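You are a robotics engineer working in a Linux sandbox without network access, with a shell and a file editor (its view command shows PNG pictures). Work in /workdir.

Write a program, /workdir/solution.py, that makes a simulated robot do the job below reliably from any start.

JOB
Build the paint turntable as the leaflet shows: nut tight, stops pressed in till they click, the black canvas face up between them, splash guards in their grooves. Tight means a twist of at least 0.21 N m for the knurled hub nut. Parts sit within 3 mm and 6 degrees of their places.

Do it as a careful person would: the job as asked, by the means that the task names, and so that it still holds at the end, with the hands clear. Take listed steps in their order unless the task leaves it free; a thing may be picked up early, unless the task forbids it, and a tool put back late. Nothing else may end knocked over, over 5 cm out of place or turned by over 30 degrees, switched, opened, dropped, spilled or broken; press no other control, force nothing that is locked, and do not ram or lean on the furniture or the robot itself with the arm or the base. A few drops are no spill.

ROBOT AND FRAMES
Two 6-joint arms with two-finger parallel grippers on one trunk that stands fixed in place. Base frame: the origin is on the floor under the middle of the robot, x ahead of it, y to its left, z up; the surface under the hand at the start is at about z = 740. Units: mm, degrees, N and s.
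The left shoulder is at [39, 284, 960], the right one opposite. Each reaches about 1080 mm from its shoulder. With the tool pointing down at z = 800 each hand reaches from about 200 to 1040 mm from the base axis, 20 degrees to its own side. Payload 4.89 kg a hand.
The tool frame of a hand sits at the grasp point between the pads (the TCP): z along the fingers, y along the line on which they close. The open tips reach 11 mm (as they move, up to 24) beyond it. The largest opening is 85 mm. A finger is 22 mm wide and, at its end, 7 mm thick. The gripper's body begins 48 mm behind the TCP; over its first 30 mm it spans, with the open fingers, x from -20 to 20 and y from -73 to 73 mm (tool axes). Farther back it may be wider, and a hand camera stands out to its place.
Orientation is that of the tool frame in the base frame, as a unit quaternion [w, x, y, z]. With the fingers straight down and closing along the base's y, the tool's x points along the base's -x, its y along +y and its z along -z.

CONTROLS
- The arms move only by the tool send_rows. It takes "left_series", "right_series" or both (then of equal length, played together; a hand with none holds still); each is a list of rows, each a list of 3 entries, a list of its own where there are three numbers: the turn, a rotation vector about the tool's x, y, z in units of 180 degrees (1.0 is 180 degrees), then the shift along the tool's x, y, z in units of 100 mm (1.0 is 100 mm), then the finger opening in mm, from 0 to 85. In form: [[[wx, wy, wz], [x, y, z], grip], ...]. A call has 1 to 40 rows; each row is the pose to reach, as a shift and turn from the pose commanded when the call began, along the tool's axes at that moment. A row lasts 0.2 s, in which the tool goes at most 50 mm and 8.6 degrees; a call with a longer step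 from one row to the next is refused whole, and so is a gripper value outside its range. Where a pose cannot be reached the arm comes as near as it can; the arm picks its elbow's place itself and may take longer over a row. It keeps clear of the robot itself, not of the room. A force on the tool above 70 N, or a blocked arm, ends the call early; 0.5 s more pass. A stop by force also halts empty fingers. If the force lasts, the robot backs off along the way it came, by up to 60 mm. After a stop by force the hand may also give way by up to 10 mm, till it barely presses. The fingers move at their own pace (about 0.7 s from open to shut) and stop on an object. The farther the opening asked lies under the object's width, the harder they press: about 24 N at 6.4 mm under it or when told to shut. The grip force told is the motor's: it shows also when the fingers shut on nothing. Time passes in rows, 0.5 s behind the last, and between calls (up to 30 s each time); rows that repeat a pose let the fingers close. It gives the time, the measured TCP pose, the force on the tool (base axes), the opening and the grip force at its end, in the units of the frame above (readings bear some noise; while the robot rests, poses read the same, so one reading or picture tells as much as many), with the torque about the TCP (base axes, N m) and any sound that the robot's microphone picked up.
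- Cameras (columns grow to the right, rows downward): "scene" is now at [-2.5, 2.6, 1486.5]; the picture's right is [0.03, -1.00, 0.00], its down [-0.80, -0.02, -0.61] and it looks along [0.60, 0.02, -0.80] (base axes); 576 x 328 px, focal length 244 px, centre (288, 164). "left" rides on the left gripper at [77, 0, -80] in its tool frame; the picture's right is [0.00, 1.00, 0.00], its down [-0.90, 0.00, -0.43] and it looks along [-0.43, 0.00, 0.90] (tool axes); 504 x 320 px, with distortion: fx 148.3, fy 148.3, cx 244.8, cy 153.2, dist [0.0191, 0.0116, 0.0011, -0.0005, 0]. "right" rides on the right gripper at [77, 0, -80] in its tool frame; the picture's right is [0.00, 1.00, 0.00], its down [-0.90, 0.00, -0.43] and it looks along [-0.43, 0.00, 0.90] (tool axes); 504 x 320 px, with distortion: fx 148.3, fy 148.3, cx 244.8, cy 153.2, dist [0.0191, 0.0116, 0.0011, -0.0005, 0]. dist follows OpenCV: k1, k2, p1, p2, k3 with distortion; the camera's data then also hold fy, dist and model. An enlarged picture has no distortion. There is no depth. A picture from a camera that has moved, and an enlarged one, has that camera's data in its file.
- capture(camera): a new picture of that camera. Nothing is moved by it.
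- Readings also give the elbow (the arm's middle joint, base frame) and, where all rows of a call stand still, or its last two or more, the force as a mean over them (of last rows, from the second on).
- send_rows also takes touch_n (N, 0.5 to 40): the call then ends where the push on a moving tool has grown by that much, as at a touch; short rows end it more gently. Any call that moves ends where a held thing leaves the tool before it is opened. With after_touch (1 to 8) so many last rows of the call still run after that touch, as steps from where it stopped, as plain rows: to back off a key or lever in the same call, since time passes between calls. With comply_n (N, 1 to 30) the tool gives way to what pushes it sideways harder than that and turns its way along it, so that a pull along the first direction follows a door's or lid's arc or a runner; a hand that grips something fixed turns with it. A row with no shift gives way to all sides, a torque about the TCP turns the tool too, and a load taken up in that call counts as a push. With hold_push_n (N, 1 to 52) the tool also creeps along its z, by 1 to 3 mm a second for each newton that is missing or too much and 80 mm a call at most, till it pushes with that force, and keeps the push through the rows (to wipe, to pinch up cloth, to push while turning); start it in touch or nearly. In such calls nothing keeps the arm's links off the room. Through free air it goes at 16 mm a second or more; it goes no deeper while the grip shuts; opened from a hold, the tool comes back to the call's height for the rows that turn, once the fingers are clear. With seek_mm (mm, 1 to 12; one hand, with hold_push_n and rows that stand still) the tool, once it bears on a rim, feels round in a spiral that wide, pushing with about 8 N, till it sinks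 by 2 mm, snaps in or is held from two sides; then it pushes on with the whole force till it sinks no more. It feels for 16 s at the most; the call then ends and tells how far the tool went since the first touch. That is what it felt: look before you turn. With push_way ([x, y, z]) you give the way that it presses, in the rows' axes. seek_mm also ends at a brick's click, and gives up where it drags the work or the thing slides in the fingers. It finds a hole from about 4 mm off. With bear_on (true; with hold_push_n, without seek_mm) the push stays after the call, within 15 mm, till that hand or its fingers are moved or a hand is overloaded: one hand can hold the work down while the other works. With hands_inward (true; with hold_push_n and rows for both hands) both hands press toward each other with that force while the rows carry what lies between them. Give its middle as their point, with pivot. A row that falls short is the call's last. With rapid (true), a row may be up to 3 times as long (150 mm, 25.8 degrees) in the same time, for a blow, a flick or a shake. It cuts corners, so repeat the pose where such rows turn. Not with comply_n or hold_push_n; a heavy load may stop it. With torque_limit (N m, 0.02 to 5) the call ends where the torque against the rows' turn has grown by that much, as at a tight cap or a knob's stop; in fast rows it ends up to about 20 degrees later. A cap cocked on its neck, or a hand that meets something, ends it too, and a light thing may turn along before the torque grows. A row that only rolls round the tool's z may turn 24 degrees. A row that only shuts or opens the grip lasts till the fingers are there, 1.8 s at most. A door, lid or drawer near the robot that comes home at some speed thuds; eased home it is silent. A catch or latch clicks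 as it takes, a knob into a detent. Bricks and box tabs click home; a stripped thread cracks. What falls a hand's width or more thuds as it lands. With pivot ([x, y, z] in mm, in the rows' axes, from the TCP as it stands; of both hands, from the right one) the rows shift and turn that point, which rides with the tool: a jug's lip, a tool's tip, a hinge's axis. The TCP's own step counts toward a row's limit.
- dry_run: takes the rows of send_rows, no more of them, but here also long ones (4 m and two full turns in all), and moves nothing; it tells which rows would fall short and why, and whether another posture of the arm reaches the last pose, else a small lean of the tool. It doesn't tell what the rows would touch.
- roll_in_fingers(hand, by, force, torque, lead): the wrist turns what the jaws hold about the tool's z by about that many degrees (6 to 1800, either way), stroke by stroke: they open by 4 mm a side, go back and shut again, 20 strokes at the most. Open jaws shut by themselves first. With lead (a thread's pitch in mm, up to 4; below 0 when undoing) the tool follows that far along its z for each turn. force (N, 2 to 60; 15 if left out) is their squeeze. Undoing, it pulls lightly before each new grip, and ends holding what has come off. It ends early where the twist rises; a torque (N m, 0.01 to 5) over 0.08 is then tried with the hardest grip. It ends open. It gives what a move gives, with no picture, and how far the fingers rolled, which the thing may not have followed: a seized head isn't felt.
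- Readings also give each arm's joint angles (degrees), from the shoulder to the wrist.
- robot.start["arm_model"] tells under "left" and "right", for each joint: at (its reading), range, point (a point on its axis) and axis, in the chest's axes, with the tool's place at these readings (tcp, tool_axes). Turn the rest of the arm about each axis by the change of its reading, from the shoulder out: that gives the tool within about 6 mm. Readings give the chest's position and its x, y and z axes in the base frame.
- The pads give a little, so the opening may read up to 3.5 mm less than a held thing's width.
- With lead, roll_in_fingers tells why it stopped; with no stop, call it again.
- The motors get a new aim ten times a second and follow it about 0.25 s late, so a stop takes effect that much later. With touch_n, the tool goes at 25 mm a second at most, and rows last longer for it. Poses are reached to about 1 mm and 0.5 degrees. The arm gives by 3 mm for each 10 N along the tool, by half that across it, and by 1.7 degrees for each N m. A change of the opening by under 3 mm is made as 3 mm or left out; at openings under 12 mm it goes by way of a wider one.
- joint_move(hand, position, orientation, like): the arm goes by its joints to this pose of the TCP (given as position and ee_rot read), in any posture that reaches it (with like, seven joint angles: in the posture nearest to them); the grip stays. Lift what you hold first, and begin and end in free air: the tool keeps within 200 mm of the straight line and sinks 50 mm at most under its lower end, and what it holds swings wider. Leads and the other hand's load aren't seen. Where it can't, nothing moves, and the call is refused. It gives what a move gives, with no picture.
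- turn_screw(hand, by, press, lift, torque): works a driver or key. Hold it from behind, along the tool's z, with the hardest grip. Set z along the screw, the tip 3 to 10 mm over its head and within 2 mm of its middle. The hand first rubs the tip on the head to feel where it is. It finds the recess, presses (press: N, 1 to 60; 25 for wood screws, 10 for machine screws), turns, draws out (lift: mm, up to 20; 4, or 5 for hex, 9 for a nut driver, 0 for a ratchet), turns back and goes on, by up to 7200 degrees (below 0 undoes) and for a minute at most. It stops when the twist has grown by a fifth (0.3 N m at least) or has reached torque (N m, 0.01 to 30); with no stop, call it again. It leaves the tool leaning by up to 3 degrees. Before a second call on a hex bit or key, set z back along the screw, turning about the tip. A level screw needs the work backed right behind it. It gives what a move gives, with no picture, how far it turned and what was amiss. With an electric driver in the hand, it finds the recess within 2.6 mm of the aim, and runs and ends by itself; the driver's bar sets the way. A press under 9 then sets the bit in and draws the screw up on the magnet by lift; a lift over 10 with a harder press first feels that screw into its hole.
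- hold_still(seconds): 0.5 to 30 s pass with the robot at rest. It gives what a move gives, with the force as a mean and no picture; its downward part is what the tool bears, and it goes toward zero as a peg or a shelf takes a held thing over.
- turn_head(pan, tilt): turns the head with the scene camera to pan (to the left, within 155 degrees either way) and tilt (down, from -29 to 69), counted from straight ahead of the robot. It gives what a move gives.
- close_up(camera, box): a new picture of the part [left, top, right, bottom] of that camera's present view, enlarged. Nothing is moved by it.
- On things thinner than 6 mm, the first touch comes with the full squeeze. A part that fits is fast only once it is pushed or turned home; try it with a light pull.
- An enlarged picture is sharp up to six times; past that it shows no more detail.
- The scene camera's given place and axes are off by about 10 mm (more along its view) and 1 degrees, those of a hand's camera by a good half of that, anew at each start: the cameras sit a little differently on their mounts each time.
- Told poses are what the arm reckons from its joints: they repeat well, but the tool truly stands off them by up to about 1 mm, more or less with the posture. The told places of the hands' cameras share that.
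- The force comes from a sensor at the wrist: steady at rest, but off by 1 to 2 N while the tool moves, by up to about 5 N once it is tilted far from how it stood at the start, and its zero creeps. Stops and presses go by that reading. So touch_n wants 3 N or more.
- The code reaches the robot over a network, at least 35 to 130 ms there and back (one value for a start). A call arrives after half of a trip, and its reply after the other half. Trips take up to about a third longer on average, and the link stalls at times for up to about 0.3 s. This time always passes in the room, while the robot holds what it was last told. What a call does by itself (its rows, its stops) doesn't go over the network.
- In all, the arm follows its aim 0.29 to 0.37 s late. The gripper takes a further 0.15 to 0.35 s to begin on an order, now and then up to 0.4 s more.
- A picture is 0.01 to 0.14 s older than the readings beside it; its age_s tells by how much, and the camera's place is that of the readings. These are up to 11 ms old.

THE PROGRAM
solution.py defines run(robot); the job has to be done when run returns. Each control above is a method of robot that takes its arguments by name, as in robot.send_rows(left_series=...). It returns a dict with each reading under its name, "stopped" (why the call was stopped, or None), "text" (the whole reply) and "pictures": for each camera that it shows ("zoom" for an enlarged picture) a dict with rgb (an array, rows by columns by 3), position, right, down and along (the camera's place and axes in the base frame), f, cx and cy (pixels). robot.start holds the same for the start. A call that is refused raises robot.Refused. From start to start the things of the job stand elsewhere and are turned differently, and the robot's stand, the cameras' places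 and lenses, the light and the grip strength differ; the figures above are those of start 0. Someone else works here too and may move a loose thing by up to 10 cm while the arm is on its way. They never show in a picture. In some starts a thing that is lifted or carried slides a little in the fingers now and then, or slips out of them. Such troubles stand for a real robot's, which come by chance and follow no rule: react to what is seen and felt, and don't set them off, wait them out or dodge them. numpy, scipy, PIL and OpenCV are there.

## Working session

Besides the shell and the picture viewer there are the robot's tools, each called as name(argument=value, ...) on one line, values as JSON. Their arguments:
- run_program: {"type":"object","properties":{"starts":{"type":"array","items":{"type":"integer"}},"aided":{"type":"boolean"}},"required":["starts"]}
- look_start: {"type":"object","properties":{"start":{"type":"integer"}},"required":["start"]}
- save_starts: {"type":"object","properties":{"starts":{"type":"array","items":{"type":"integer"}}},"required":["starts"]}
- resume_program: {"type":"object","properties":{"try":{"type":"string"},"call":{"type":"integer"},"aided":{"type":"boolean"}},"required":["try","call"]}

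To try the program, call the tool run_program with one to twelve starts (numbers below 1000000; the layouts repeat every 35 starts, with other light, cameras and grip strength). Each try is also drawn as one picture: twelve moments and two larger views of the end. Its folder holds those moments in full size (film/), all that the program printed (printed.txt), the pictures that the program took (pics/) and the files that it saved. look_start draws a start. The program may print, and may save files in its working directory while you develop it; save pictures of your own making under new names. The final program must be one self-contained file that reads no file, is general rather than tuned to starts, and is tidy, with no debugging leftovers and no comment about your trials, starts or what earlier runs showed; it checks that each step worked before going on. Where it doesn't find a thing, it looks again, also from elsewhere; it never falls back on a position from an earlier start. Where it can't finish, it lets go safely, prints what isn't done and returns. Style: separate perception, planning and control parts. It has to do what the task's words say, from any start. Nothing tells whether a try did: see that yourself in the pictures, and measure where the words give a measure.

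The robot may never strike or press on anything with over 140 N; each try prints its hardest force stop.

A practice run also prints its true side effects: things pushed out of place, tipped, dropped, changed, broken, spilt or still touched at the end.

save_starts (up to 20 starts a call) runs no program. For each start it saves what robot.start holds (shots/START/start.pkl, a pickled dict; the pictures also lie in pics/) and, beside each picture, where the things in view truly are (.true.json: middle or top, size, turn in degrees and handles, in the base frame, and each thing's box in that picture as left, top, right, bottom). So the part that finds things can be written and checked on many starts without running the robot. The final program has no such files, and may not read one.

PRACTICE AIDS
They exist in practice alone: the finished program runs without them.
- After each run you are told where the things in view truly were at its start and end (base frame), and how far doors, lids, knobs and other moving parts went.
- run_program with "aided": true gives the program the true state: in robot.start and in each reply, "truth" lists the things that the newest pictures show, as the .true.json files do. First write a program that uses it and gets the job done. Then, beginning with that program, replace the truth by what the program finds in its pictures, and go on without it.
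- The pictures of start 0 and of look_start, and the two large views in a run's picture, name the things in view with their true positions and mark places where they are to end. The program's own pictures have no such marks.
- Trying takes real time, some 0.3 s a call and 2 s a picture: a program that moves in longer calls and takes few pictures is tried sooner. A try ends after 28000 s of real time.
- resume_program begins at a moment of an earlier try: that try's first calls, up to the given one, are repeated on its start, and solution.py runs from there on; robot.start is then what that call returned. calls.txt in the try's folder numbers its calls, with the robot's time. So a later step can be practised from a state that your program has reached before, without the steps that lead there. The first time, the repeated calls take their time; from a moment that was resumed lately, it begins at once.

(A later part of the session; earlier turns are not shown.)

```bash
cd /workdir; cat src/h_look.py
```

```text
# ======================================================================================
# Perception with the moving cameras
# ======================================================================================

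# how many there are of each part, and how high over the table each stands in its holder
STOCK = {GUARD: (4, 6), CANVAS: (1, 40), ORANGE_BAR: (1, 0), GREEN_BAR: (1, 0), HUB: (1, 0), STOP: (4, 14),
         WASHER: (2, 18), BEARING: (1, 0), NUT: (1, 0)}
FOUND, CONFIRMED = 0.6, 0.48
SPINDLE_TIP, STUD_TIP = ring(5, SPINDLE_TOP)[::4, :3], ring(5, STUD_TOP)[::4, :3]
LUG_MARKS = np.vstack([STUD_TIP, ring(24, 30.5)[::7, :3]])
NOTCH_MARKS = outline(rectangle(22, 12), BAR_HEIGHT, 11.0)[:, :3]


class Missing(Exception):
    """Something that the job needs cannot be found or done."""


def best(fits):
    return max(fits, key=lambda fit: fit.merit, default=None)


class Lookout:
    """Finds the things, and keeps what the bench knows of them true."""

    def __init__(self, rig):
        self.rig, self.bench, self.link = rig, rig.bench, rig.link

    def look(self, hand, points, margin):
        view = hand.look(points, margin)
        view.blockers += self.rig.other(hand).blockers()
        return view

    def overview(self):
        """Finds the base, and the leaflet that faces it, roughly with the head's camera."""
        rough = vec(FREE, FREE, 15, 1.5, 1.5, FREE)
        for pan, tilt in ((-8, 48), (-28, 48), (12, 48), (-8, 36), (-8, 60)):
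            self.link.call("turn_head", pan=pan, tilt=tilt)
            lens = self.link.call("capture", camera="scene")["pictures"]["scene"]
            camera = View(lens).camera
            middle = camera.p + camera.R[:, 2] * (TABLE_Z - camera.p[2]) / camera.R[2, 2]
            view = View(self.link.enlarge("scene", lens, camera, middle[None] + 60 * EZ, 270))
            base = best(search(view, BASE, upright(*middle), 420, 45, 3, rough))
            if base and base.merit > FOUND and base.shown > 0.7:
                self.bench.base = Thing(BASE, base.pose.levelled().at_height(TABLE_Z))
                leaflet = best(search(view, LEAFLET, upright(*base.pose.p).shifted(-260 * EY), 200, 15, 4, rough,
                                      self.bench.solids()))
                if leaflet and leaflet.merit > 0.8 and leaflet.shown > 0.7:
                    self.bench.leaflet = Thing(LEAFLET, leaflet.pose.levelled().at_height(TABLE_Z))
                    return
        raise Missing("the base or the leaflet is not to be seen")

    def calibrate(self, hand):
        """Learns how the hand's camera sits on its mount, from views of the bare base from afar and from near."""
        base = self.bench.base
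        self.rig.give_room(hand)
        hand.grip = 85.0
        for _ in range(4):
            try:
                far = [self.view_base(hand, yaw, aside) for yaw, aside in ((0, 95), (-90, -95))]
                hand.mount, pose, agreement = mount_error(far, base.pose)
                base.pose = pose.levelled().at_height(TABLE_Z)
                near = [self.view_spindle(hand, yaw) for yaw in (-110, -20, 70)]
                mount, pose, agreement = mount_error(far + near, base.pose)
                if agreement > 0.7:
                    hand.mount, base.pose = mount, pose.levelled().at_height(TABLE_Z)
                    return
            except Setback as setback:
                print(f"calibrating again: {setback}")
            hand.mount = Pose()
        raise Missing(f"the {hand.side} camera's views of the base do not agree")

    def view_base(self, hand, yaw, aside):
        base = self.bench.base
        for margin, reach in ((15, 45), (110, 140), (15, 45), (110, 140), (15, 45)):
            corners = base.pose(np.array([(*c, POST_TOP + 1) for c in rectangle(125, 125)]))
            if margin < 50:
                self.rig.move_to_see(hand, poses_facing(base.pose.p + aside * heading(yaw + 90), 350, yaw)[:12], corners)
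            view = self.look(hand, corners, margin)
            fit = best(f for dz in range(-28, 29, 8) for f in search(view, BASE, base.pose.raised(dz), reach,
                                                                     reach / 5, 1, UNSURE))
            if fit and fit.merit > FOUND:
                base.pose = fit.pose.levelled().at_height(TABLE_Z)
                if margin < 50:
                    hand.brightness = view.brightness
                    return fit.match
        raise Setback("the base is not where it was seen")

    def view_spindle(self, hand, yaw):
        base = self.bench.base
        self.rig.travel(hand, tool_down(base.pose.p + 10 * heading(yaw) + 125 * EZ, yaw))
        view = self.look(hand, base.pose(SPINDLE_TIP), 12)
        fit = refine(view, BASE, base.pose, vec(5, 5, 0.5, 0.01, 0.01, 0.01))
        if fit.support < 0.7:
            raise Setback("the spindle is not where it was seen")
        return fit.match

    def measure_leaflet(self, hand):
        leaflet = self.bench.leaflet
        board = leaflet.pose(LEAFLET.edges[::6, :3])
        for distance, turn in ((470, 0), (520, 20), (520, -20)):
            tools = poses_facing(board.mean(axis=0), distance, leaflet.pose.yaw - 90 + turn, 48)
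            self.rig.move_to_see(hand, tools[:12], board + 5 * leaflet.pose.R[:, 1])
            fit = best(search(self.look(hand, board, 35), LEAFLET, leaflet.pose, 60, 6, 3, vec(FREE, FREE, 2, 0.7, 0.7, FREE),
                              self.bench.base.solids()))
            if fit and fit.merit > FOUND:
                leaflet.pose = fit.pose.levelled().at_height(TABLE_Z)
                return
        raise Missing("the leaflet is not where the head's camera saw it")

    def view_table(self, hand, point, yaw, half_size=(150, 200), without=()):
        """A view of the table round a point, if the hand can get to one."""
        try:
            self.rig.move_to_see(hand, poses_facing(point, 350, yaw), point[None] + 130 * EZ, without)
        except NoWay:
            return
        yield self.look(hand, point + np.array([(*c, 40) for c in rectangle(*half_size)]), 0), point

    def bench_views(self, hand):
        """Views of the table, one after the other: before and behind the base first, then all round it."""
        spots = [(-295, -100), (300, -40), (-160, 80), (-295, -250), (0, 150), (300, 130), (300, -200), (0, -100)]
        for yaw, (x, y) in itertools.product((0, -60), spots):
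            yield from self.view_table(hand, self.bench.base.pose.p + vec(x, y, 0), yaw)

    def sightings(self, view, shape, near, floor, reach, but=None):
        """Fits that could be a thing of this shape which is not yet known, or is the one thing left out."""
        others = self.bench.solids([but])
        fits = search(view, shape, upright(*near[:2], floor), reach, count=3 + STOCK[shape][0], others=others)
        return [fit for fit in fits if fit.merit > FOUND and self.in_sight(fit, shape, but) > 0.55]

    def in_sight(self, fit, shape, but=None):
        return fit.match.view.shows(fit.pose(shape.spots), self.bench.solids([but])).mean()

    def is_vacant(self, shape, pose, but=None):
        known = [s for t in (self.bench.base, self.bench.leaflet, *self.bench.things) if t is not but for s in t.solids()]
        inner = np.vstack([shape.spots, shape.core]) - 0.8 * EZ
        return Solids(known).distances(pose(inner)).min() > -0.5

    def take_stock(self, hand):
        """Finds all parts of the kit, looking from more and more places till none is missing."""
        def missing():
            return [shape for shape, (count, _) in STOCK.items() if len(self.bench.all(shape)) < count]

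        def views():
            for number, view in enumerate(self.bench_views(hand)):
                yield view
                for shape in missing() if number % 4 == 2 else ():
                    for fellow in self.bench.all(shape)[:1]:
                        yield from self.view_table(hand, fellow.pose.at_height(TABLE_Z).p, -8 * number)

        seen = []
        for number, (view, point) in enumerate(views()):
            seen += [(fit, shape) for shape in missing()
                     for fit in self.sightings(view, shape, point, TABLE_Z + STOCK[shape][1], 340)]
            if number >= 2:
                for fit, shape in sorted(seen, key=lambda s: -s[0].merit * self.in_sight(*s)):
                    pose = fit.pose.levelled().at_height(TABLE_Z + STOCK[shape][1])
                    if shape in missing() and self.is_vacant(shape, pose) and self.in_sight(fit, shape) > 0.4:
                        self.bench.things.append(Thing(shape, pose))
                if not missing():
                    self.bench.add_holders()
                    return
        raise Missing("not found: " + ", ".join(shape.name for shape in missing()))

    def look_at(self, hand, points, margin):
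        """A view of those of the points that the hand itself does not hide."""
        plain = unhidden((hand.pose @ HAND_CAMERA).p, points, hand.blockers())
        return self.look(hand, points[plain] if plain.sum() > 3 else points, margin)

    def sight(self, hand, thing, marks=None, reach=10.0, turn=8.0):
        """The pose of a thing near where it is believed to be, from where the hand is; None if it is not there."""
        shape, others = thing.shape, self.bench.solids([thing])
        view = self.look_at(hand, thing.pose(shape.outline if marks is None else marks), reach)
        if thing.pose.tilt > ASKEW:
            fit = refine(view, shape, thing.pose, FALLEN, others, 4.0, thing.pose.R)
            return self.grounded(thing, fit) if fit.merit > CONFIRMED else None
        spread = np.r_[RESTING[:5], turn]
        fit = refine(view, shape, thing.pose, spread, others)
        if fit.merit < 0.7:
            fit = best([fit, *search(view, shape, thing.pose, reach, turn, 2, spread, others)])
        is_seen = fit.merit > CONFIRMED or (marks is not None and fit.support > 0.62)
        return fit.pose.levelled().at_height(thing.pose.p[2]) if is_seen else None

    def update(self, hand, thing, marks=None, reach=10.0, turn=8.0):
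        """Corrects the place of a thing and of what it bears; tells whether it was seen."""
        pose = self.sight(hand, thing, marks, reach, turn)
        if pose:
            self.bench.move(thing, pose)
        return bool(pose)

    def sights_from_above(self, hand, thing, distance, reach=10.0, turn=8.0):
        """The poses in which a thing is seen from one side after the other."""
        points = thing.pose(thing.shape.outline)
        for yaw in (0, -70, 70):
            tools = poses_facing(points.mean(axis=0), distance, yaw * MIRROR[hand.side][1])
            try:
                self.rig.move_to_see(hand, tools, thing.pose(thing.shape.spots) + EZ, [thing])
            except NoWay:
                continue
            yield from filter(None, [self.sight(hand, thing, None, reach, turn)])

    def update_cross(self, hand):
        """Finds how the cross stands, which turns freely on the spindle."""
        (hub,), (orange,), (green,), (canvas,) = map(self.bench.all, (HUB, ORANGE_BAR, GREEN_BAR, CANVAS))
        guide = canvas if canvas.parent else green
        for _ in range(2):
            for pose in self.sights_from_above(hand, guide, 235, 10, 30):
                self.bench.move(hub, pose @ guide.pose.inv() @ hub.pose)
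                if guide is green and self.update(hand, orange):
                    self.bench.move(green, pose)
                return
            self.find_base(hand)
        raise Missing("the cross is not to be seen")

    def confirm(self, hand, thing):
        """Tells whether a thing is seen to lie where it was set down, and notes how."""
        looks = itertools.chain([self.sight(hand, thing)], self.sights_from_above(hand, thing, 150 + thing.shape.radius))
        for pose in filter(None, looks):
            if np.all(pose.gap(thing.pose) < vec(3.0, 6.0)):
                self.bench.move(thing, pose)
                return True
        return False

    def find_base(self, hand):
        """Looks for the base from above, after it was not where it had been."""
        base = self.bench.base
        for yaw in (0, -90, 60):
            corners = base.pose(np.array([(*c, POST_TOP + 1) for c in rectangle(125, 125)]))
            self.rig.move_to_see(hand, poses_facing(base.pose.p, 365, yaw), corners)
            others = self.bench.solids([base, *(t for t in self.bench.things if t.rides_on(base))])
            fit = best(search(self.look(hand, corners, 100), BASE, base.pose, 140, 45, 3, RESTING, others))
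            if fit and fit.support > CONFIRMED:
                self.bench.move(base, fit.pose.levelled().at_height(TABLE_Z))
                return
        raise Missing("the base is gone")

    def grounded(self, thing, fit):
        """The pose of a fit, moved along the line of sight onto the table or the plate if it nearly lies there."""
        pose, way = fit.pose, fit.pose(thing.shape.middle) - fit.match.view.camera.p
        rim = pose(thing.shape.edges[:, :3])
        on_plate = np.abs(self.bench.base.pose.inv()(rim)[:, :2]).max(axis=1) < 134
        gap = (rim[:, 2] - TABLE_Z - PLATE_TOP * on_plate).min()
        if pose.tilt < ASKEW:
            pose, gap = pose.levelled(), pose.p[2] - TABLE_Z - PLATE_TOP * on_plate.any()
        return pose.shifted(gap * way / max(-way[2], 80)) if abs(gap) < 4 + np.linalg.norm(way) / 50 else pose

    def resting_poses(self, view, thing, near, reach):
        """Where a view shows a part that was moved or fell, the likeliest first; lying flat is likelier than not."""
        def is_possible(pose):
            return (self.is_vacant(shape, pose, thing) and self.bench.gap_under(thing, pose) < 8
                    and pose(shape.edges[:, :3])[:, 2].min() > TABLE_Z - 3)

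        shape, others = thing.shape, self.bench.solids([thing])
        found = [(fit.merit + 0.06, fit.pose.levelled().at_height(TABLE_Z + floor))
                 for floor in {0, PLATE_TOP, STOCK[shape][1]}
                 for fit in self.sightings(view, shape, near, TABLE_Z + floor, reach, thing)]
        found = [(merit, pose) for merit, pose in found if is_possible(pose)]
        if shape not in (GUARD, CANVAS) and all(merit < 0.9 for merit, _ in found):
            found += [(fit.merit, self.grounded(thing, fit)) for floor in (0, PLATE_TOP, 60)
                      for fit in fallen_fits(view, shape, vec(*near[:2], TABLE_Z + floor), reach, others)
                      if fit.merit > FOUND and fit.shown > 0.4]
        return [pose for _, pose in sorted(found, key=lambda f: -f[0]) if is_possible(pose)]

    def examine(self, hand, thing):
        """Looks from near at where a part seems to lie; tells whether it does, and notes how."""
        middle, rim = thing.pose(thing.shape.middle), thing.pose(thing.shape.outline)
        for yaw in (0, -70 * MIRROR[hand.side][1]):
            try:
                self.rig.move_to_see(hand, poses_facing(middle, 160 + thing.shape.radius, yaw), rim + EZ, [thing])
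            except NoWay:
                continue
            for pose in self.resting_poses(self.look_at(hand, rim, 20), thing, middle, 35)[:1]:
                thing.pose = pose
                return True
        return False

    def find_again(self, hand, thing):
        """Looks for a part round its last place, then all over the bench."""
        last = thing.pose.p.copy()
        thing.parent, hand.grip = None, 85.0

        def views():
            for yaw in (0, -90, 90):
                yield from self.view_table(hand, vec(*last[:2], TABLE_Z), yaw, (140, 150), [thing])
            yield from self.bench_views(hand)

        for view, point in views():
            tried = []
            for pose in self.resting_poses(view, thing, point, 280):
                if len(tried) < 2 and all(pose.gap(other)[0] > 40 for other in tried):
                    thing.pose = pose
                    if self.examine(hand, thing):
                        return
                    tried.append(pose)
        raise Missing(f"the {thing.shape.name} is gone or lies so that it cannot be taken")

    def measure_load(self, hand):
        """Measures how the held thing sits in the fingers."""
        thing = hand.load
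        pose = {CANVAS: self.held_canvas, GUARD: self.held_guard}.get(thing.shape, self.held_part)(hand)
        if not pose:
            raise Setback(f"the {thing.shape.name} does not sit in the fingers as it should")
        thing.pose, hand.hold = pose, hand.pose.inv() @ pose

    def held_part(self, hand):
        """One view tells a part's depth poorly, so that is taken from the grasp unless it is seen to have slid."""
        thing, tool = hand.load, hand.pose
        view = self.look_at(hand, thing.pose(thing.shape.outline), 8)
        spin = 3.0 if thing.shape is HUB else 0.5
        firm, loose = vec(4, 2, 0.05, 0.2, 0.3 + thing.shape.radius / 60, spin), vec(4, 1, 3, 2, 5, spin)
        fit = refine(view, thing.shape, thing.pose, firm, (), 2.0, tool.R)
        freed = refine(view, thing.shape, fit.pose, loose, (), 2.5, tool.R)
        if fit.support < max(0.8, freed.support - 0.04) or fit.pose.gap(thing.pose)[0] > 2.0:
            slid = slid_fit(view, thing, tool, loose, (0, 6, -6, 14, -14), 2.5)
            fit = slid if slid.support > fit.support + 0.04 else fit
        return fit.pose if fit.support > CONFIRMED else None

    def held_canvas(self, hand):
        """The camera of the hand that holds the canvas sees it edge on, so the other one looks from above."""
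        return next(self.sights_from_above(self.rig.other(hand), hand.load, 235, 25, 30), None)

    def held_guard(self, hand):
        """The other hand's camera sees the guard's face, and how that stands to the posts in the same picture."""
        guard, base, watcher = hand.load, self.bench.base, self.rig.other(hand)
        rim, in_plane = guard.pose(GUARD.edges[::5, :3]), vec(8, 0.05, 8, 0.05, 10, 0.05)
        self.rig.move_to_see(watcher, poses_before_face(rim.mean(axis=0), guard.pose.R[:, 1], watcher.pose), rim, [guard])
        view, others = self.look(watcher, rim, 32), self.bench.solids([guard])
        self.rig.park(watcher)
        posts = refine(view, BASE, base.pose, vec(2, 2, 2, 0.2, 0.2, 0.2), self.bench.solids([base]))
        if posts.support > CONFIRMED:
            view.camera = base.pose @ posts.pose.inv() @ view.camera
        fit = refine(view, GUARD, guard.pose, in_plane, others, 4.0, hand.pose.R)
        if fit.support < 0.75:
            fit = best([fit, slid_fit(view, guard, hand.pose, in_plane, range(-16, 17, 4), 5.0, others)])
        return fit.pose if fit.support > CONFIRMED else None
```

```bash
cd /workdir; cat src/i_carry.py src/j_job.py
```

```text
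# ======================================================================================
# Control: taking things and setting them on their seats
# ======================================================================================

# offsets tried when a thing does not go in: along its x and y, and about its z
NUDGES = [vec(0, 0, 0), vec(0, 0, 0), vec(0, 1, 0), vec(0, -1, 0), vec(1, 0, 0), vec(-1, 0, 0), vec(0, 0, 1),
          vec(0, 0, -1), vec(0, 0, 0)]
CRAMPED, ON_SIDE = 4.5, 60.0


class Lost(Setback):
    """A thing is not where it was believed to be."""


class Cramped(Missing):
    """No hand can get at a thing, or with it to its seat."""


class Carrier:
    """Moves single things, checking each stage."""

    def __init__(self, rig, lookout):
        self.rig, self.lookout, self.bench = rig, lookout, rig.bench

    def spaces(self, thing):
        return [self.rig.space_alone(hand, [thing]) for hand in self.rig.hands.values()]

    def next_seat(self, thing, seat):
        """The thing's seat or, if it lies on its side, a place to right it first."""
        return righting_seat(self.bench, thing) if thing.pose.tilt > ON_SIDE else seat

    def plans(self, thing, seat):
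        spaces, usual = self.spaces(thing), GRASPS[thing.shape]
        plans = grasp_plans(spaces, thing, seat, usual) if thing.pose.tilt < ASKEW else []
        return plans or grasp_plans(spaces, thing, seat, usual + AWKWARD_GRASPS.get(thing.shape, []))

    def mount(self, thing, seat):
        """Gets a thing onto its seat, beginning anew after a setback."""
        for _ in range(8):
            goal = self.next_seat(thing, seat)
            hand, plan = self.reach_for(thing, goal)
            try:
                self.carry(hand, thing, plan, goal)
            except (Lost, Slipped) as setback:
                print(f"{thing.shape.name}: {setback}")
            if goal is seat and self.is_seated(hand, thing, seat):
                thing.parent = seat.parent
                return
            self.lookout.find_again(hand, thing)
        raise Missing(f"the {thing.shape.name} cannot be mounted")

    def carry(self, hand, thing, plan, seat):
        """Takes a thing to its seat, or back if it does not go in."""
        origin = Seat(Thing(thing.shape, thing.pose), [Pose()], LIFT_FREE.get(thing.shape, 0.0))
        self.take(hand, thing, plan.grasp)
        try:
            self.set_down(hand, plan.grasp, seat, plan.place)
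        except Setback:
            if hand.load:
                self.set_down(hand, plan.grasp, origin, origin.parent.pose)
            raise

    def is_seated(self, hand, thing, seat):
        """Looks whether a thing that left the hand at or over its seat lies on it."""
        last, thing.pose = thing.pose, seat.nearest(thing.pose)
        if np.linalg.norm(flat(last.p - thing.pose.p)) < 12 and self.lookout.confirm(self.witness(hand, thing), thing):
            return True
        thing.pose = last
        return False

    def witness(self, hand, thing):
        """The hand whose camera can see a thing that this hand has hold of."""
        return self.rig.other(hand) if thing.shape is CANVAS else hand

    def reach_for(self, thing, seat):
        """Brings a hand before the thing, by the best plan to which there is a free path."""
        plans = self.plans(thing, seat)
        for _ in range(3):
            if thing.shape not in (ORANGE_BAR, GREEN_BAR) or any(plan.cost < CRAMPED for plan in plans):
                break
            self.draw_nearer(thing)
            plans = self.plans(thing, seat)
        for plan in plans:
            hand = self.rig.hands[plan.side]
            try:
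                self.rig.give_room(hand)
                hand.grip = plan.grasp.wide
                self.rig.travel(hand, thing.pose @ plan.grasp.tool.shifted(plan.grasp.back))
                return hand, plan
            except NoWay:
                continue
        raise Cramped(f"no hand can get at the {thing.shape.name}")

    def draw_nearer(self, bar):
        """Draws a bar over the table, with shut fingertips on its end, to where there is more room."""
        for side, tool, way in drag_plans(self.spaces(bar), bar)[:30]:
            hand, in_bar = self.rig.hands[side], bar.pose.inv() @ tool
            try:
                self.rig.give_room(hand)
                hand.grip = 0.0
                self.rig.travel(hand, tool.raised(35))
            except NoWay:
                continue
            if self.lookout.update(hand, bar):
                tool = bar.pose @ in_bar
                hand.go(tool.raised(35))
                if hand.feel(tool.raised(-4), 3.0, 2.0):
                    pressed = hand.pose.raised(-1.8)
                    hand.go(pressed, pressed.shifted(way), step=8)
                    bar.pose = bar.pose.shifted(way)
                hand.go(hand.pose.raised(35), step=12)
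            if not self.lookout.update(hand, bar, reach=30, turn=30):
                self.lookout.find_again(hand, bar)
            return

    def take(self, hand, thing, grasp):
        """From before a thing: looks at it, takes hold of it and lifts it free."""
        if self.witness(hand, thing) is hand and not self.lookout.update(hand, thing, reach=12):
            raise Lost("it is not where it was seen")
        tool, space = thing.pose @ grasp.tool, self.rig.space(hand, [thing])
        before, path = tool.shifted(thing.pose.R @ grasp.back), way_out(space, thing, grasp)
        if not path or space.line_cost([tool, before], gripper_balls(grasp.wide), -2.0) == math.inf:
            raise Setback("there is no room for the fingers")
        hand.settle(before, 1.5, 1.0)
        if grasp.is_pinch:
            hand.settle(tool.raised(8))
            if 0 < hand.feel(tool.raised(-5), 4.0, 1.0) < 6.5:
                hand.seize(thing, grasp)
        elif hand.feel(tool, 5.0) < 2.0:
            hand.settle(tool, 1.0, 0.6)
            hand.seize(thing, grasp)
        if not hand.load:
            hand.jaws(grasp.wide)
            hand.go(before, step=12)
            raise Lost("the fingers did not get round it")
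        hand.go(*path, step=8 if thing.shape is CANVAS else 14)

    def aim(self, hand, seat, place):
        """Brings the held thing just over its seat, as both are seen now; gives the seat's place."""
        thing = hand.load

        def over_seat(clearance):
            return seat.nearest(place).raised(seat.entry + clearance) @ hand.hold.inv()

        self.rig.give_room(hand)
        for _ in range(3):
            if seat.marks is None:
                break
            marks = seat.parent.pose(seat.marks)
            self.rig.move_to_see(hand, poses_around(over_seat(22)), marks + 0.5 * EZ)
            if self.lookout.update(hand, seat.parent, seat.marks, turn=seat.turn):
                break
            self.lookout.find_base(hand)
        else:
            raise Setback(f"the {seat.parent.shape.name} is not to be seen")
        self.rig.travel(hand, over_seat(12 if seat.marks is None else 6))
        self.lookout.measure_load(hand)
        return seat.nearest(place)

    def set_down(self, hand, grasp, seat, place):
        """Lowers the held thing onto its seat, lets go and draws back."""
        thing = hand.load
        for nudge in NUDGES:
            place = self.aim(hand, seat, place)
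            tool = place @ upright(*nudge[:2], 0, nudge[2] * min(1.5, 50 / thing.shape.radius)) @ hand.hold.inv()
            hand.settle(tool.raised(seat.entry + 3))
            if self.lower(hand, tool, grasp, seat):
                hand.let_go(grasp.release)
                thing.pose = place
                hand.go(hand.pose.shifted(place.R @ grasp.back), step=14)
                return
            hand.go(tool.raised(seat.entry + 12), step=12)
        raise Setback(f"the {thing.shape.name} does not go onto its seat")

    def lower(self, hand, tool, grasp, seat):
        """Lowers the held thing, slowly where it enters its seat and where it lands; tells whether it got there."""
        heights, end = [seat.entry + 1.5], grasp.drop or -2.5
        while heights[-1] > end:
            heights.append(max(end, heights[-1] - (4.5 if 8 < heights[-1] < seat.entry - 7 else 1.5)))
        return hand.thread_down(tool, heights, grasp.drop + seat.slack, seat.snug)


# ======================================================================================
# The job, step by step as the leaflet shows it
# ======================================================================================

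NUT_TWIST, STOP_PUSHES = 0.3, (27.0, 38.0)


class Job:
    def __init__(self, robot):
        self.rig = Rig(robot)
        self.bench, self.lookout = self.rig.bench, Lookout(self.rig)
        self.carrier = Carrier(self.rig, self.lookout)
        self.left, self.right = self.rig.hands["left"], self.rig.hands["right"]
        self.clicks = collections.Counter()

    def steps(self):
        return [("find the kit", self.survey), ("lay the first washer on the base", self.first_washer),
                ("put on the thrust bearing", self.bearing), ("put on the hub", self.hub),
                ("lay in the orange arm", self.orange_arm), ("lay the green arm across it", self.green_arm),
                ("lay on the second washer", self.second_washer), ("put on the nut", self.nut),
                ("tighten the nut", self.tighten_nut), ("put in the stops", self.stops),
                ("press the stops home", self.press_stops), ("lay in the canvas", self.canvas),
                ("square the cross to the base", self.square_cross), ("put in the splash guards", self.guards)]

    def the(self, shape):
        return self.bench.all(shape)[0]

    def loose(self, shape):
        """One of this kind that is not mounted yet."""
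        return min((t for t in self.bench.all(shape) if not t.parent), key=lambda t: t.pose.p[1] - t.pose.p[0])

    def mounted(self, shape):
        return sum(thing.parent is not None for thing in self.bench.all(shape))

    def bars(self):
        return [self.the(ORANGE_BAR), self.the(GREEN_BAR)]

    def see_cross(self, hand):
        self.rig.give_room(hand)
        self.lookout.update_cross(hand)

    def survey(self):
        for hand in (self.right, self.left):
            hand.go(hand.pose.at_height(max(PARKED[hand.side].p[2], hand.pose.p[2])))
            hand.sweep([solve_joints(hand.side, PARKED[hand.side])], 44, 7.8)
        self.lookout.overview()
        self.lookout.calibrate(self.left)
        self.lookout.measure_leaflet(self.left)
        self.lookout.calibrate(self.right)
        self.rig.give_room(self.left)
        self.lookout.take_stock(self.left)

    def on_spindle(self, shape, poses):
        entry = SPINDLE_TOP - poses[0].p[2]
        self.carrier.mount(self.loose(shape), Seat(self.bench.base, poses, entry, SPINDLE_TIP, 0.3))

    def on_stud(self, shape, parent, poses, marks, turn):
        entry = self.the(HUB).pose.p[2] + STUD_TOP - (parent.pose @ poses[0]).p[2]
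        self.carrier.mount(self.loose(shape), Seat(parent, poses, entry, marks, turn))

    def first_washer(self):
        self.on_spindle(WASHER, turns_at(0, PLATE_TOP))

    def bearing(self):
        self.on_spindle(BEARING, turns_at(0, PLATE_TOP + WASHER.height))

    def hub(self):
        self.on_spindle(HUB, turns_at(0, PLATE_TOP + WASHER.height + BEARING.height, QUARTERS))

    def orange_arm(self):
        self.on_stud(ORANGE_BAR, self.the(HUB), turns_at(0, HUB_DECK, QUARTERS), LUG_MARKS, 8)

    def green_arm(self):
        self.on_stud(GREEN_BAR, self.the(ORANGE_BAR), turns_at(0, 0, (90, 270)), NOTCH_MARKS, 8)

    def second_washer(self):
        self.on_stud(WASHER, self.the(HUB), turns_at(0, HUB_DECK + BAR_HEIGHT), STUD_TIP, 0.3)

    def nut(self):
        self.on_stud(NUT, self.the(HUB), turns_at(0, STUD_TOP - 8), STUD_TIP, 0.3)

    def straddle_bar(self, hand, options, opening):
        """Puts the fingers on either side of a bar's end, at the first of some tool poses to which there is a way."""
        self.rig.give_room(hand)
        hand.grip = opening
        for tool in options:
            try:
                self.rig.travel(hand, tool.raised(40))
            except NoWay:
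                continue
            if hand.feel(tool, 4.0, 3.0) > 3:
                hand.go(tool.raised(40))
                raise Setback("the fingers did not get round the cross arm")
            return tool
        raise Setback("there is no way to the cross arm")

    def tighten_nut(self):
        """The left hand keeps the cross from turning while the right one runs the nut down."""
        nut, holder, turner = self.the(NUT), self.left, self.right
        tight = self.the(HUB).pose.p[2] + HUB_DECK + BAR_HEIGHT + WASHER.height
        self.see_cross(holder)
        over_nut = tips_at(nut.pose(3.5 * EZ), tool_down(EZ), 46)
        space = self.rig.space(holder, other_at=over_nut)
        holds = [straddle(end, 85, lean, 32) for end in bar_ends(self.bars()) for lean in (45, 55, 35)]
        self.straddle_bar(holder, cheapest(holds, lambda t: space.line_cost([t, t.raised(40)], gripper_balls(32))), 32)
        turner.grip = 46.0
        self.rig.travel(turner, over_nut.raised(40))
        if not self.lookout.update(turner, nut):
            raise Setback("the nut is not to be seen")
        over_nut = tips_at(nut.pose(3.5 * EZ), tool_down(EZ), 46)
        turner.settle(over_nut.raised(40))
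        is_tight = turner.feel(over_nut, 5.0) < 2 and turner.screw(nut.pose.p[2] - tight, NUT_PITCH, NUT_TWIST)
        turner.go(turner.pose.raised(40), over_nut.raised(40))
        if is_tight:
            nut.pose = nut.pose.at_height(tight)
            is_tight = self.lookout.confirm(turner, nut)
        self.rig.park(turner)
        holder.go(holder.pose.raised(40))
        if not is_tight:
            raise Setback("the nut did not come tight")

    def stops(self):
        """A peg that misses its hole tips the cross till nearly the same depth, so these seats allow little slack."""
        self.see_cross(self.left)
        for bar, x in list(itertools.product(self.bars(), (STOP_CIRCLE, -STOP_CIRCLE)))[self.mounted(STOP):]:
            seat = Seat(bar, turns_at(x, BAR_HEIGHT + 1), 9, ring(10, BAR_HEIGHT, x)[::4, :3], 1.0, 0.3)
            self.carrier.mount(self.loose(STOP), seat)

    def cross_turned(self, angle, plan):
        """What a planner gives if the cross were turned by an angle."""
        hub = self.the(HUB)
        pose = hub.pose
        self.bench.move(hub, pose.turned(angle * EZ))
        result = plan()
        self.bench.move(hub, pose)
        return result

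    def turn_cross(self, angle, tolerance):
        """Turns the cross by one of its ends."""
        hand, hub = self.left, self.the(HUB)
        goal = hub.pose.yaw + angle
        for _ in range(4):
            angle = wrap(goal - hub.pose.yaw)
            if abs(angle) < tolerance:
                return
            rotor = [t for t in self.bench.things if t.rides_on(hub)]
            space, sweep = self.rig.space_alone(hand, rotor), angle + math.copysign(1.2, angle)

            def arc(tool, count):
                return [tool.turned(a * EZ, hub.pose.p) for a in np.linspace(0, sweep, count)]

            ends = cheapest([straddle(end, 94, 0, 36) for end in bar_ends(self.bars())],
                            lambda tool: space.line_cost(arc(tool, 4), gripper_balls(36)))
            tool = self.straddle_bar(hand, ends, 36)
            hand.jaws(28)
            hand.play(paced(lambda t: tool.turned(t * sweep * EZ, hub.pose.p), 6, 3), touch_n=7.0)
            hand.jaws(36)
            hand.go(hand.pose.raised(45), step=12)
            self.bench.move(hub, hub.pose.turned(angle * EZ))
            self.lookout.update_cross(hand)
        raise Setback("the cross does not stay as it is turned")

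    def press_stops(self):
        for bar in self.bars():
            if self.clicks[bar] < 2:
                self.press_pair(bar)

    def press_pair(self, bar):
        """Presses the stops of a bar together, one with each hand, so that the cross does not tip."""
        pair = [stop for stop in self.bench.all(STOP) if stop.parent is bar]

        def plan():
            spaces = [self.rig.space_alone(hand) for hand in (self.left, self.right)]
            return pressing_poses(spaces, [stop.pose(STOP.height * EZ) for stop in pair])

        self.see_cross(self.left)
        if plan()[1] is None:
            self.turn_cross(min((45, -45), key=lambda angle: self.cross_turned(angle, plan)[0]), 6)
        tools = plan()[1]
        if tools is None:
            raise Setback("the hands cannot get at two opposite stops")
        for side, hand in self.rig.hands.items():
            hand.grip = 0.0
            self.rig.travel(hand, tools[side].raised(25))
        for side, hand in self.rig.hands.items():
            stop = min(pair, key=lambda s: s.pose.gap(tools[side])[0])
            seen = self.lookout.sight(hand, stop)
            if not seen:
                raise Setback("a stop is not under the fingers")
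            tools[side] = tools[side].shifted(seen.p - stop.pose.p)
        for push in STOP_PUSHES:
            self.clicks[bar] += self.rig.press_both(tools, push)
            if self.clicks[bar] >= 2:
                break
        else:
            print(f"Heard {self.clicks[bar]} of 2 clicks on the {bar.shape.name}, pressing with {push} N.")
        for stop in pair:
            stop.pose = stop.pose.at_height(bar.pose.p[2] + BAR_HEIGHT)

    def canvas(self):
        canvas, hub = self.the(CANVAS), self.the(HUB)
        seat = Seat(hub, turns_at(0, HUB_DECK + BAR_HEIGHT + 10, QUARTERS), 14)
        self.see_cross(self.left)
        pose = next(self.lookout.sights_from_above(self.left, canvas, 235, 20), None)
        if pose:
            canvas.pose = pose
        else:
            self.lookout.find_again(self.left, canvas)

        def cost():
            return min((plan.cost for plan in self.carrier.plans(canvas, seat)), default=math.inf)

        self.turn_cross(min(range(-45, 45, 15), key=lambda angle: self.cross_turned(angle, cost) + abs(angle) / 90), 4)
        self.see_cross(self.right)
        self.carrier.mount(canvas, seat)

    def square_cross(self):
        self.turn_cross(wrap(self.bench.base.pose.yaw - self.the(CANVAS).pose.yaw, 90), 2.5)

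    def guards(self):
        for side in QUARTERS[self.mounted(GUARD):]:
            frame = upright(0, 0, 0, side)
            grooves = frame(np.vstack([ring(4, POST_TOP, GROOVE, y)[::4, :3] for y in (114, -114)]))
            poses = [frame @ pose for pose in turns_at(GROOVE, PLATE_TOP, (90, 270))]
            self.carrier.mount(self.loose(GUARD), Seat(self.bench.base, poses, POST_TOP - PLATE_TOP, grooves, 2.0,
                                                       snug=58.0))

    def perform(self, name, step):
        """Does a step, taking it up again after a setback."""
        for tries_left in (3, 2, 1, 0):
            try:
                return step()
            except Setback as setback:
                if not tries_left or self.left.load or self.right.load:
                    raise
                print(f"Again: {name}, as {setback}.")

    def withdraw(self):
        """Sets down whatever a hand still holds and takes both hands away."""
        for hand in (self.left, self.right):
            try:
                if hand.load:
                    hand.feel(hand.pose.raised(TABLE_Z - 3 - hand.load.pose.p[2]), 4.0)
                    hand.let_go(min(85.0, hand.width + 12))
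                    hand.go(hand.pose.shifted(-50 * hand.pose.R[:, 2]), step=14)
                if self.bench.leaflet:
                    self.rig.park(hand)
            except Setback as setback:
                print(f"The {hand.side} hand stays where it is: {setback}.")


def run(robot):
    job = Job(robot)
    steps = job.steps()
    try:
        while steps:
            job.perform(*steps[0])
            steps.pop(0)
    except (Missing, Setback) as reason:
        print(f"Stopped, as {reason}. Not done: {'; '.join(name for name, _ in steps)}.")
    job.withdraw()
```

```bash
cd /workdir; cat fake.py; echo ------; cat t7.py; echo -----; cat t20.py; echo ----; cat ed.py; echo ----; cat x_light.py; nproc
```

```text
"""kinematic stand-in: fake.py layouts..."""
exec(open('t7.py').read().split("\nif __name__")[0])
import traceback
class Fake:
    class Refused(Exception): pass
    def __init__(s):
        s.q={k:solve_joints(k,PARKED[k]) for k in OTHER}; s.w={k:85. for k in OTHER}; s.t=0; s.n=0; s.job=None; s.worst=(99,)
        s.start=dict(s.read(),pictures={k:dict(f=148,cx=245,cy=153,rgb=np.zeros((320,504,3))) for k in OTHER})
    def read(s):
        d=dict(stopped=None,text='snap snap',time_s=s.t)
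        for k in OTHER:
            p=tool_pose(k,s.q[k]); x,y,z,w=Rotation.from_matrix(p.R).as_quat()
            d.update({k+'_position':p.p,k+'_ee_rot':[w,x,y,z],k+'_force':[0,0,0],k+'_gripper_width':s.w[k],k+'_grasp_force':24,k+'_joint angles':np.insert(s.q[k],2,0)})
        return d
    def send_rows(s,touch_n=None,**a):
        s.n+=1
        for key,rows in a.items():
            k=key[:-7]; P=tool_pose(k,s.q[k]); last=P; assert 0<len(rows)<=40
            for w,x,g in rows:
                p=P@Pose(np.array(x)*100,rot(np.array(w)*180)); d=last.gap(p); assert d[0]<=50 and d[1]<=8.6,d; last=p
                q=solve_joints(k,p,near_roll=s.q[k][5])
                if q is None or np.any(q<JOINT_LOW-4) or np.any(q>JOINT_HIGH+4) or np.abs(q-s.q[k]).max()>25: print('  JOINTS',k,q,s.q[k]); assert q is not None
                s.q[k]=q
            h=s.job.rig.hands[k]; s.w[k]=max(g,s.w[k]) if h.load else g
        s.t+=.2*len(rows)+.7
        return s.read()
    def roll_in_fingers(s,**a): return dict(s.read(),stopped='torque asked',**{'fingers rolled':2200})
_seize=Hand.seize
def seize(h,thing,g):
    j=h.jaws
    def jaws(o): j(o); h.link.robot.w[h.side]=g.width; h.link.readings[h.side+'_gripper_width']=g.width
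    h.jaws=jaws; r=_seize(h,thing,g); del h.jaws; return r
Hand.seize=seize
Lookout.sight=lambda s,hand,thing,*a,**k: thing.pose
Lookout.held_part=lambda s,h: h.load.pose
def _hg(s,hand):
    guard, tool, watcher = hand.load, hand.pose, s.rig.other(hand); rim=guard.pose(GUARD.edges[::5,:3]); t0=s.link.robot.t
    s.rig.move_to_see(watcher, poses_before_face(rim.mean(axis=0), guard.pose.R[:, 1], watcher.pose), rim, [guard])
    sp=s.rig.space(watcher); sp.solid_list=s.bench.solids([guard])+hand.blockers(); d=rim.mean(axis=0)-watcher.pose(HAND_CAMERA.p)
    print('   watch',watcher.side,'seen %.2f square %.2f dist %.0f t %.0f'%(sp.seen_share(watcher.pose,rim,watcher.grip),abs(unit(d)@guard.pose.R[:,1]),np.linalg.norm(d),s.link.robot.t-t0))
    return guard.pose
Lookout.held_guard=_hg
_feel=Hand.feel
Hand.feel=lambda h,p,f,step=4.: _feel(h,p,f,step) or (1. if f==3. and step==2. else 0.)
def press(r,tools,push): r.play_both({k:[t.raised(d) for d in (15,0,35)] for k,t in tools.items()}); return 2
Rig.press_both=press
def make(s):
    R=Fake(); j=Job(R); R.job=j; b=bench_of(s); j.bench.__dict__.update(b.__dict__); return R,j
if __name__=='__main__':
  for s in [int(a) for a in sys.argv[1:]]:
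    R,j=make(s); out=[]; c00=time.process_time()
    for name,f in j.steps()[1:]:
        t0,c0=R.t,time.process_time()
        try: j.perform(name,f)
        except Exception as e: print(s,name,repr(e),traceback.format_exc()[-1500:]); break
        out.append('%.0f+%.0f'%(R.t-t0,time.process_time()-c0))
    j.withdraw(); print(s,' '.join(out),'| total %.0f+%.0f'%(R.t,time.process_time()-c00),flush=True)
------
exec(open('dev.py').read()); exec(''.join(open('src/'+f).read() for f in sorted(os.listdir('src')) if f[0] in 'ghij'))
LEAF={0:(707,-256,0),1:(710,-256,0),5:(655,-250,1.8),8:(754,-245,-4),9:(702,-250,-1.5),12:(698,-250,.4),15:(735,-250,-2.7),17:(748,-248,0),10:(707,-250,0),3:(676,-247,.8)}
def bench_of(s):
    b=Bench(); t=T(s,'primed')[0]['centre']; ox,oy=t[0]-1025,t[1]-20
    def th(shape,x,y,z,yaw=0): b.things.append(Thing(shape,upright(x,y,z,yaw))); return b.things[-1]
    t=T(s,'turntable base')[0]; b.base=Thing(BASE,upright(*t['centre'][:2],740,wrap(t['yaw'],90)))
    x,y,a=LEAF.get(s,(707,-252,0)); b.leaflet=Thing(LEAFLET,upright(x+ox,y+oy,740,a))
    for y in (71,-1): th(WASHER,891+ox,y+oy,758)
    for x in (496,442,388,334): th(STOP,x+ox,85+oy,754)
    for y in (-103,-138,-173,-208): th(GUARD,410+ox,y+oy,746)
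    th(CANVAS,1025+ox,20+oy,780)
    for sh,n in ((BEARING,'bearing'),(HUB,'turntable hub'),(NUT,'nut'),(ORANGE_BAR,'orange'),(GREEN_BAR,'green')):
        t=T(s,n)[0]; th(sh,*t['centre'][:2],740,t['yaw'])
    b.add_holders(); return b
def space(b,side,without=()):
    o='left' if side=='right' else 'right'
    return Space(side,b.obstacles(without),arm_balls(o,solve_joints(o,PARKED[o]),85))
class Car:
  def __init__(s,b): s.b=b
  def plans(s,thing,seat): return grasp_plans([space(s.b,x,[thing]) for x in ('left','right')],thing,seat)
  def mount(s,thing,seat):
    b=s.b; P=s.plans(thing,seat)
    if not P: print('  !!',thing.shape.name,'NO PLAN',end=''); thing.pose=seat.places()[0]; thing.parent=seat.parent; return
    c,side,g,place=P[0]; sp=space(b,side,[thing]); tool=thing.pose@g.tool; out=way_out(sp,thing,g); body=hand_balls(g.width,thing.shape,g.lifted.inv())
    above=place.raised(seat.entry+12)@g.lifted
    try:
        r0=space(b,sp.side).route(solve_joints(sp.side,PARKED[sp.side]),tool.shifted(thing.pose.R@g.back),hand_balls(g.wide))
        r1=sp.route(sp.joints(out[-1]),above,body,g.lifted.R[2]); n='%d/%d'%(len(r0),len(r1))
    except Setback as e: n='!!'+str(e)
    lean=math.degrees(math.acos(min(1,-tool.R[2,2])))
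    if side=='right' or c>4 or n[0]=='!' or out[0].gap(out[1])[0] or lean>1: print(' | %s %s c%.1f l%d %s%s'%(thing.shape.name[:3],sp.side[0],c,lean,n,' slide' if out[0].gap(out[1])[0] else ''),end='')
    if thing.shape is CANVAS: print(' yaw %d->%d cross %d j5 %d %d'%(bearing_of(tool.R[:,2]),bearing_of(above.R[:,2]),wrap(place.yaw,90),sp.joints(tool)[4],sp.joints(above)[4]),end='')
    thing.pose=place; thing.parent=seat.parent
if __name__=='__main__':
  for s in [int(a) for a in sys.argv[1:]] or [0,1,2,3,5,6,7,8,9,10,11,12,13,14,15,16,17,18,19]:
    b=bench_of(s); print(s,end=''); t0=time.time(); j=Job.__new__(Job); j.bench=b; j.carrier=Car(b)
    for f in (j.first_washer,j.bearing,j.hub,j.orange_arm,j.green_arm,j.second_washer,j.nut): f()
    for bar,x in itertools.product(j.bars(),(82,-82)): j.carrier.mount(j.loose(STOP),Seat(bar,turns_at(x,17),7))
    for bar in j.bars():
        pair=[x for x in b.all(STOP) if x.parent is bar]
        plan=lambda: pressing_poses([space(b,x) for x in ('left','right')],[x.pose(24*EZ) for x in pair])
        print(' | press',round(bar.pose.yaw),[round(j.cross_turned(a,plan)[0],1) for a in (0,45,-45)],end='')
    C,hub=j.the(CANVAS),j.the(HUB); seat=Seat(hub,turns_at(0,48,QUARTERS),14)
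    cs={a:j.cross_turned(a,lambda:min((p.cost for p in j.carrier.plans(C,seat)),default=math.inf)) for a in range(-45,45,15)}
    print(' |',[round(float(c),1) for c in cs.values()],end=''); a=min(cs,key=cs.get); b.move(hub,hub.pose.turned(a*EZ)); j.carrier.mount(C,seat); b.move(hub,hub.pose.turned(-a*EZ))
    j.guards()
    print('  %.0fs'%(time.time()-t0),flush=True)
-----
import sys
src=open('fake.py').read().rsplit('\nif __name__',1)[0]; exec(src)
SHAPES = {s.name: s for s in (BASE, HUB, LEAFLET, ORANGE_BAR, GREEN_BAR, WASHER, BEARING, NUT, STOP, CANVAS, GUARD)}
def from_state(path):
    S=json.load(open(path)); R=Fake(); 
    for k in OTHER: R.q[k]=np.delete(S['readings'][k+'_joint angles'],2); R.w[k]=S['readings'][k+'_gripper_width']
    R.start.update(R.read()); j=Job(R); R.job=j; b=j.bench
    things=[Thing(SHAPES[n],Pose(*p)) for n,p,_ in S['things']]
    for t,(_,_,k) in zip(things,S['things']): t.parent=None if k is None else things[k]
    b.base,b.leaflet,b.things=things[0],things[1],things[2:]
    b.holders=[Solid(Pose(*p),h,r) for p,h,r in S['holders']]
    for k in OTHER: j.rig.hands[k].grip=S['hands'][k]['grip']
    return R,j
if __name__=='__main__':
    R,j=from_state('runs/023_start8/state_11.json')
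    for t in j.bench.things: print(t.shape.name,t.pose.p,round(t.pose.yaw,1),t.parent and t.parent.shape.name)
    print(j.bench.base.pose.p,j.bench.base.pose.yaw,j.bench.leaflet.pose.p)
    hub=j.the(HUB); rotor=[t for t in j.bench.things if t.rides_on(hub)]
    sp=j.rig.space_alone(j.left,rotor); sp2=j.rig.space(j.left)
    for end in bar_ends(j.bars()):
        tool=straddle(end,94,0,36)
        print(round(end.yaw),[round(sp.cost(tool.turned(a*EZ,hub.pose.p),gripper_balls(36)),1) for a in range(-45,46,15)], sp.joints(tool), sp2.gaps(solve_joints('left',tool.raised(40)),gripper_balls(36)).min())
    for name,f in j.steps()[11:]:
        try: j.perform(name,f); print(name,'ok')
        except Exception as e: print(traceback.format_exc()[-800:]); break
----
def sub(path,*pairs):
    s=open(path).read()
    for a,b in zip(pairs[::2],pairs[1::2]):
        assert s.count(a)==1,(path,s.count(a),a[:80])
        s=s.replace(a,b)
    open(path,'w').write(s)
def between(path,start,end,new):
    s=open(path).read(); i=s.index(start); j=len(s) if end is None else s.index(end,i)
    open(path,'w').write(s[:i]+new+s[j:])
----

def _light(job):
    b, C, L = job.bench, job.carrier, job.lookout
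    def fallen(hand, thing):
        log('FALLEN', thing.shape.name, 'from', thing.pose.p)
        p = thing.pose.p.copy(); hand.grip = 85.; b.things.remove(thing)
        hand.go(hand.pose.raised(60))
        for yaw in (0, -70):
            for v in L.view_table(hand, vec(p[0], p[1], TABLE_Z), yaw, (170, 170)):
                log('  truth', [(t['centre'], t['yaw'], t['tilt']) for t in _S['truth'] if TRUE.get(thing.shape.name, thing.shape.name) in t['name'] and 'centre' in t])
        raise Missing('fallen')
    L.find_again = fallen
    homes = [Thing(GUARD, t.pose) for t in b.all(GUARD)]
    def attempt(f, *a):
        try: f(*a)
        except (Missing, Setback) as e:
            log('FAILED', repr(e))
            if job.left.load or job.right.load: raise
    def tour(thing):
        home = Seat(Thing(thing.shape, thing.pose), [Pose()], LIFT_FREE.get(thing.shape, 0.0))
        seat = Seat(b.base, turns_at(0, 85, QUARTERS), 9)
        hand, plan = C.reach_for(thing, seat); log('tour', thing.shape.name)
        try:
            C.take(hand, thing, plan.grasp); home.parent.pose = thing.pose.at_height(home.parent.pose.p[2]) if thing.shape is not CANVAS else home.parent.pose
            job.rig.travel(hand, plan.place.raised(15) @ hand.hold.inv())
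            (L.watch_load if thing.shape is CANVAS else L.measure_load)(hand)
            if thing.shape is CANVAS:
                job.rig.give_room(hand); job.rig.travel(hand, home.parent.pose.raised(25) @ hand.hold.inv()); hand.feel(hand.pose.raised(-28), 4.0); hand.let_go(50); hand.go(hand.pose.shifted(home.parent.pose.R @ plan.grasp.back))
            else: C.set_down(hand, plan.grasp, home, home.parent.pose)
        except Slipped: fallen(hand, thing)
    for t in b.all(STOP)[:3]: attempt(tour, t)
    c = b.all(CANVAS)[0]; job.rig.give_room(job.left); c.pose = next(L.sights_from_above(job.left, c, 235, 20), c.pose); attempt(tour, c)
    attempt(job.guards)
    for t, h in zip([t for t in b.all(GUARD) if t.parent][:3], homes):
        attempt(C.mount, t, Seat(h, turns_at(0, 0, (0, 180)), 24))
Job.steps = lambda job: [('survey', job.survey), ('light', lambda: (dump(job, 1), _light(job)))]
Job.perform = lambda job, name, step: step()
2
```

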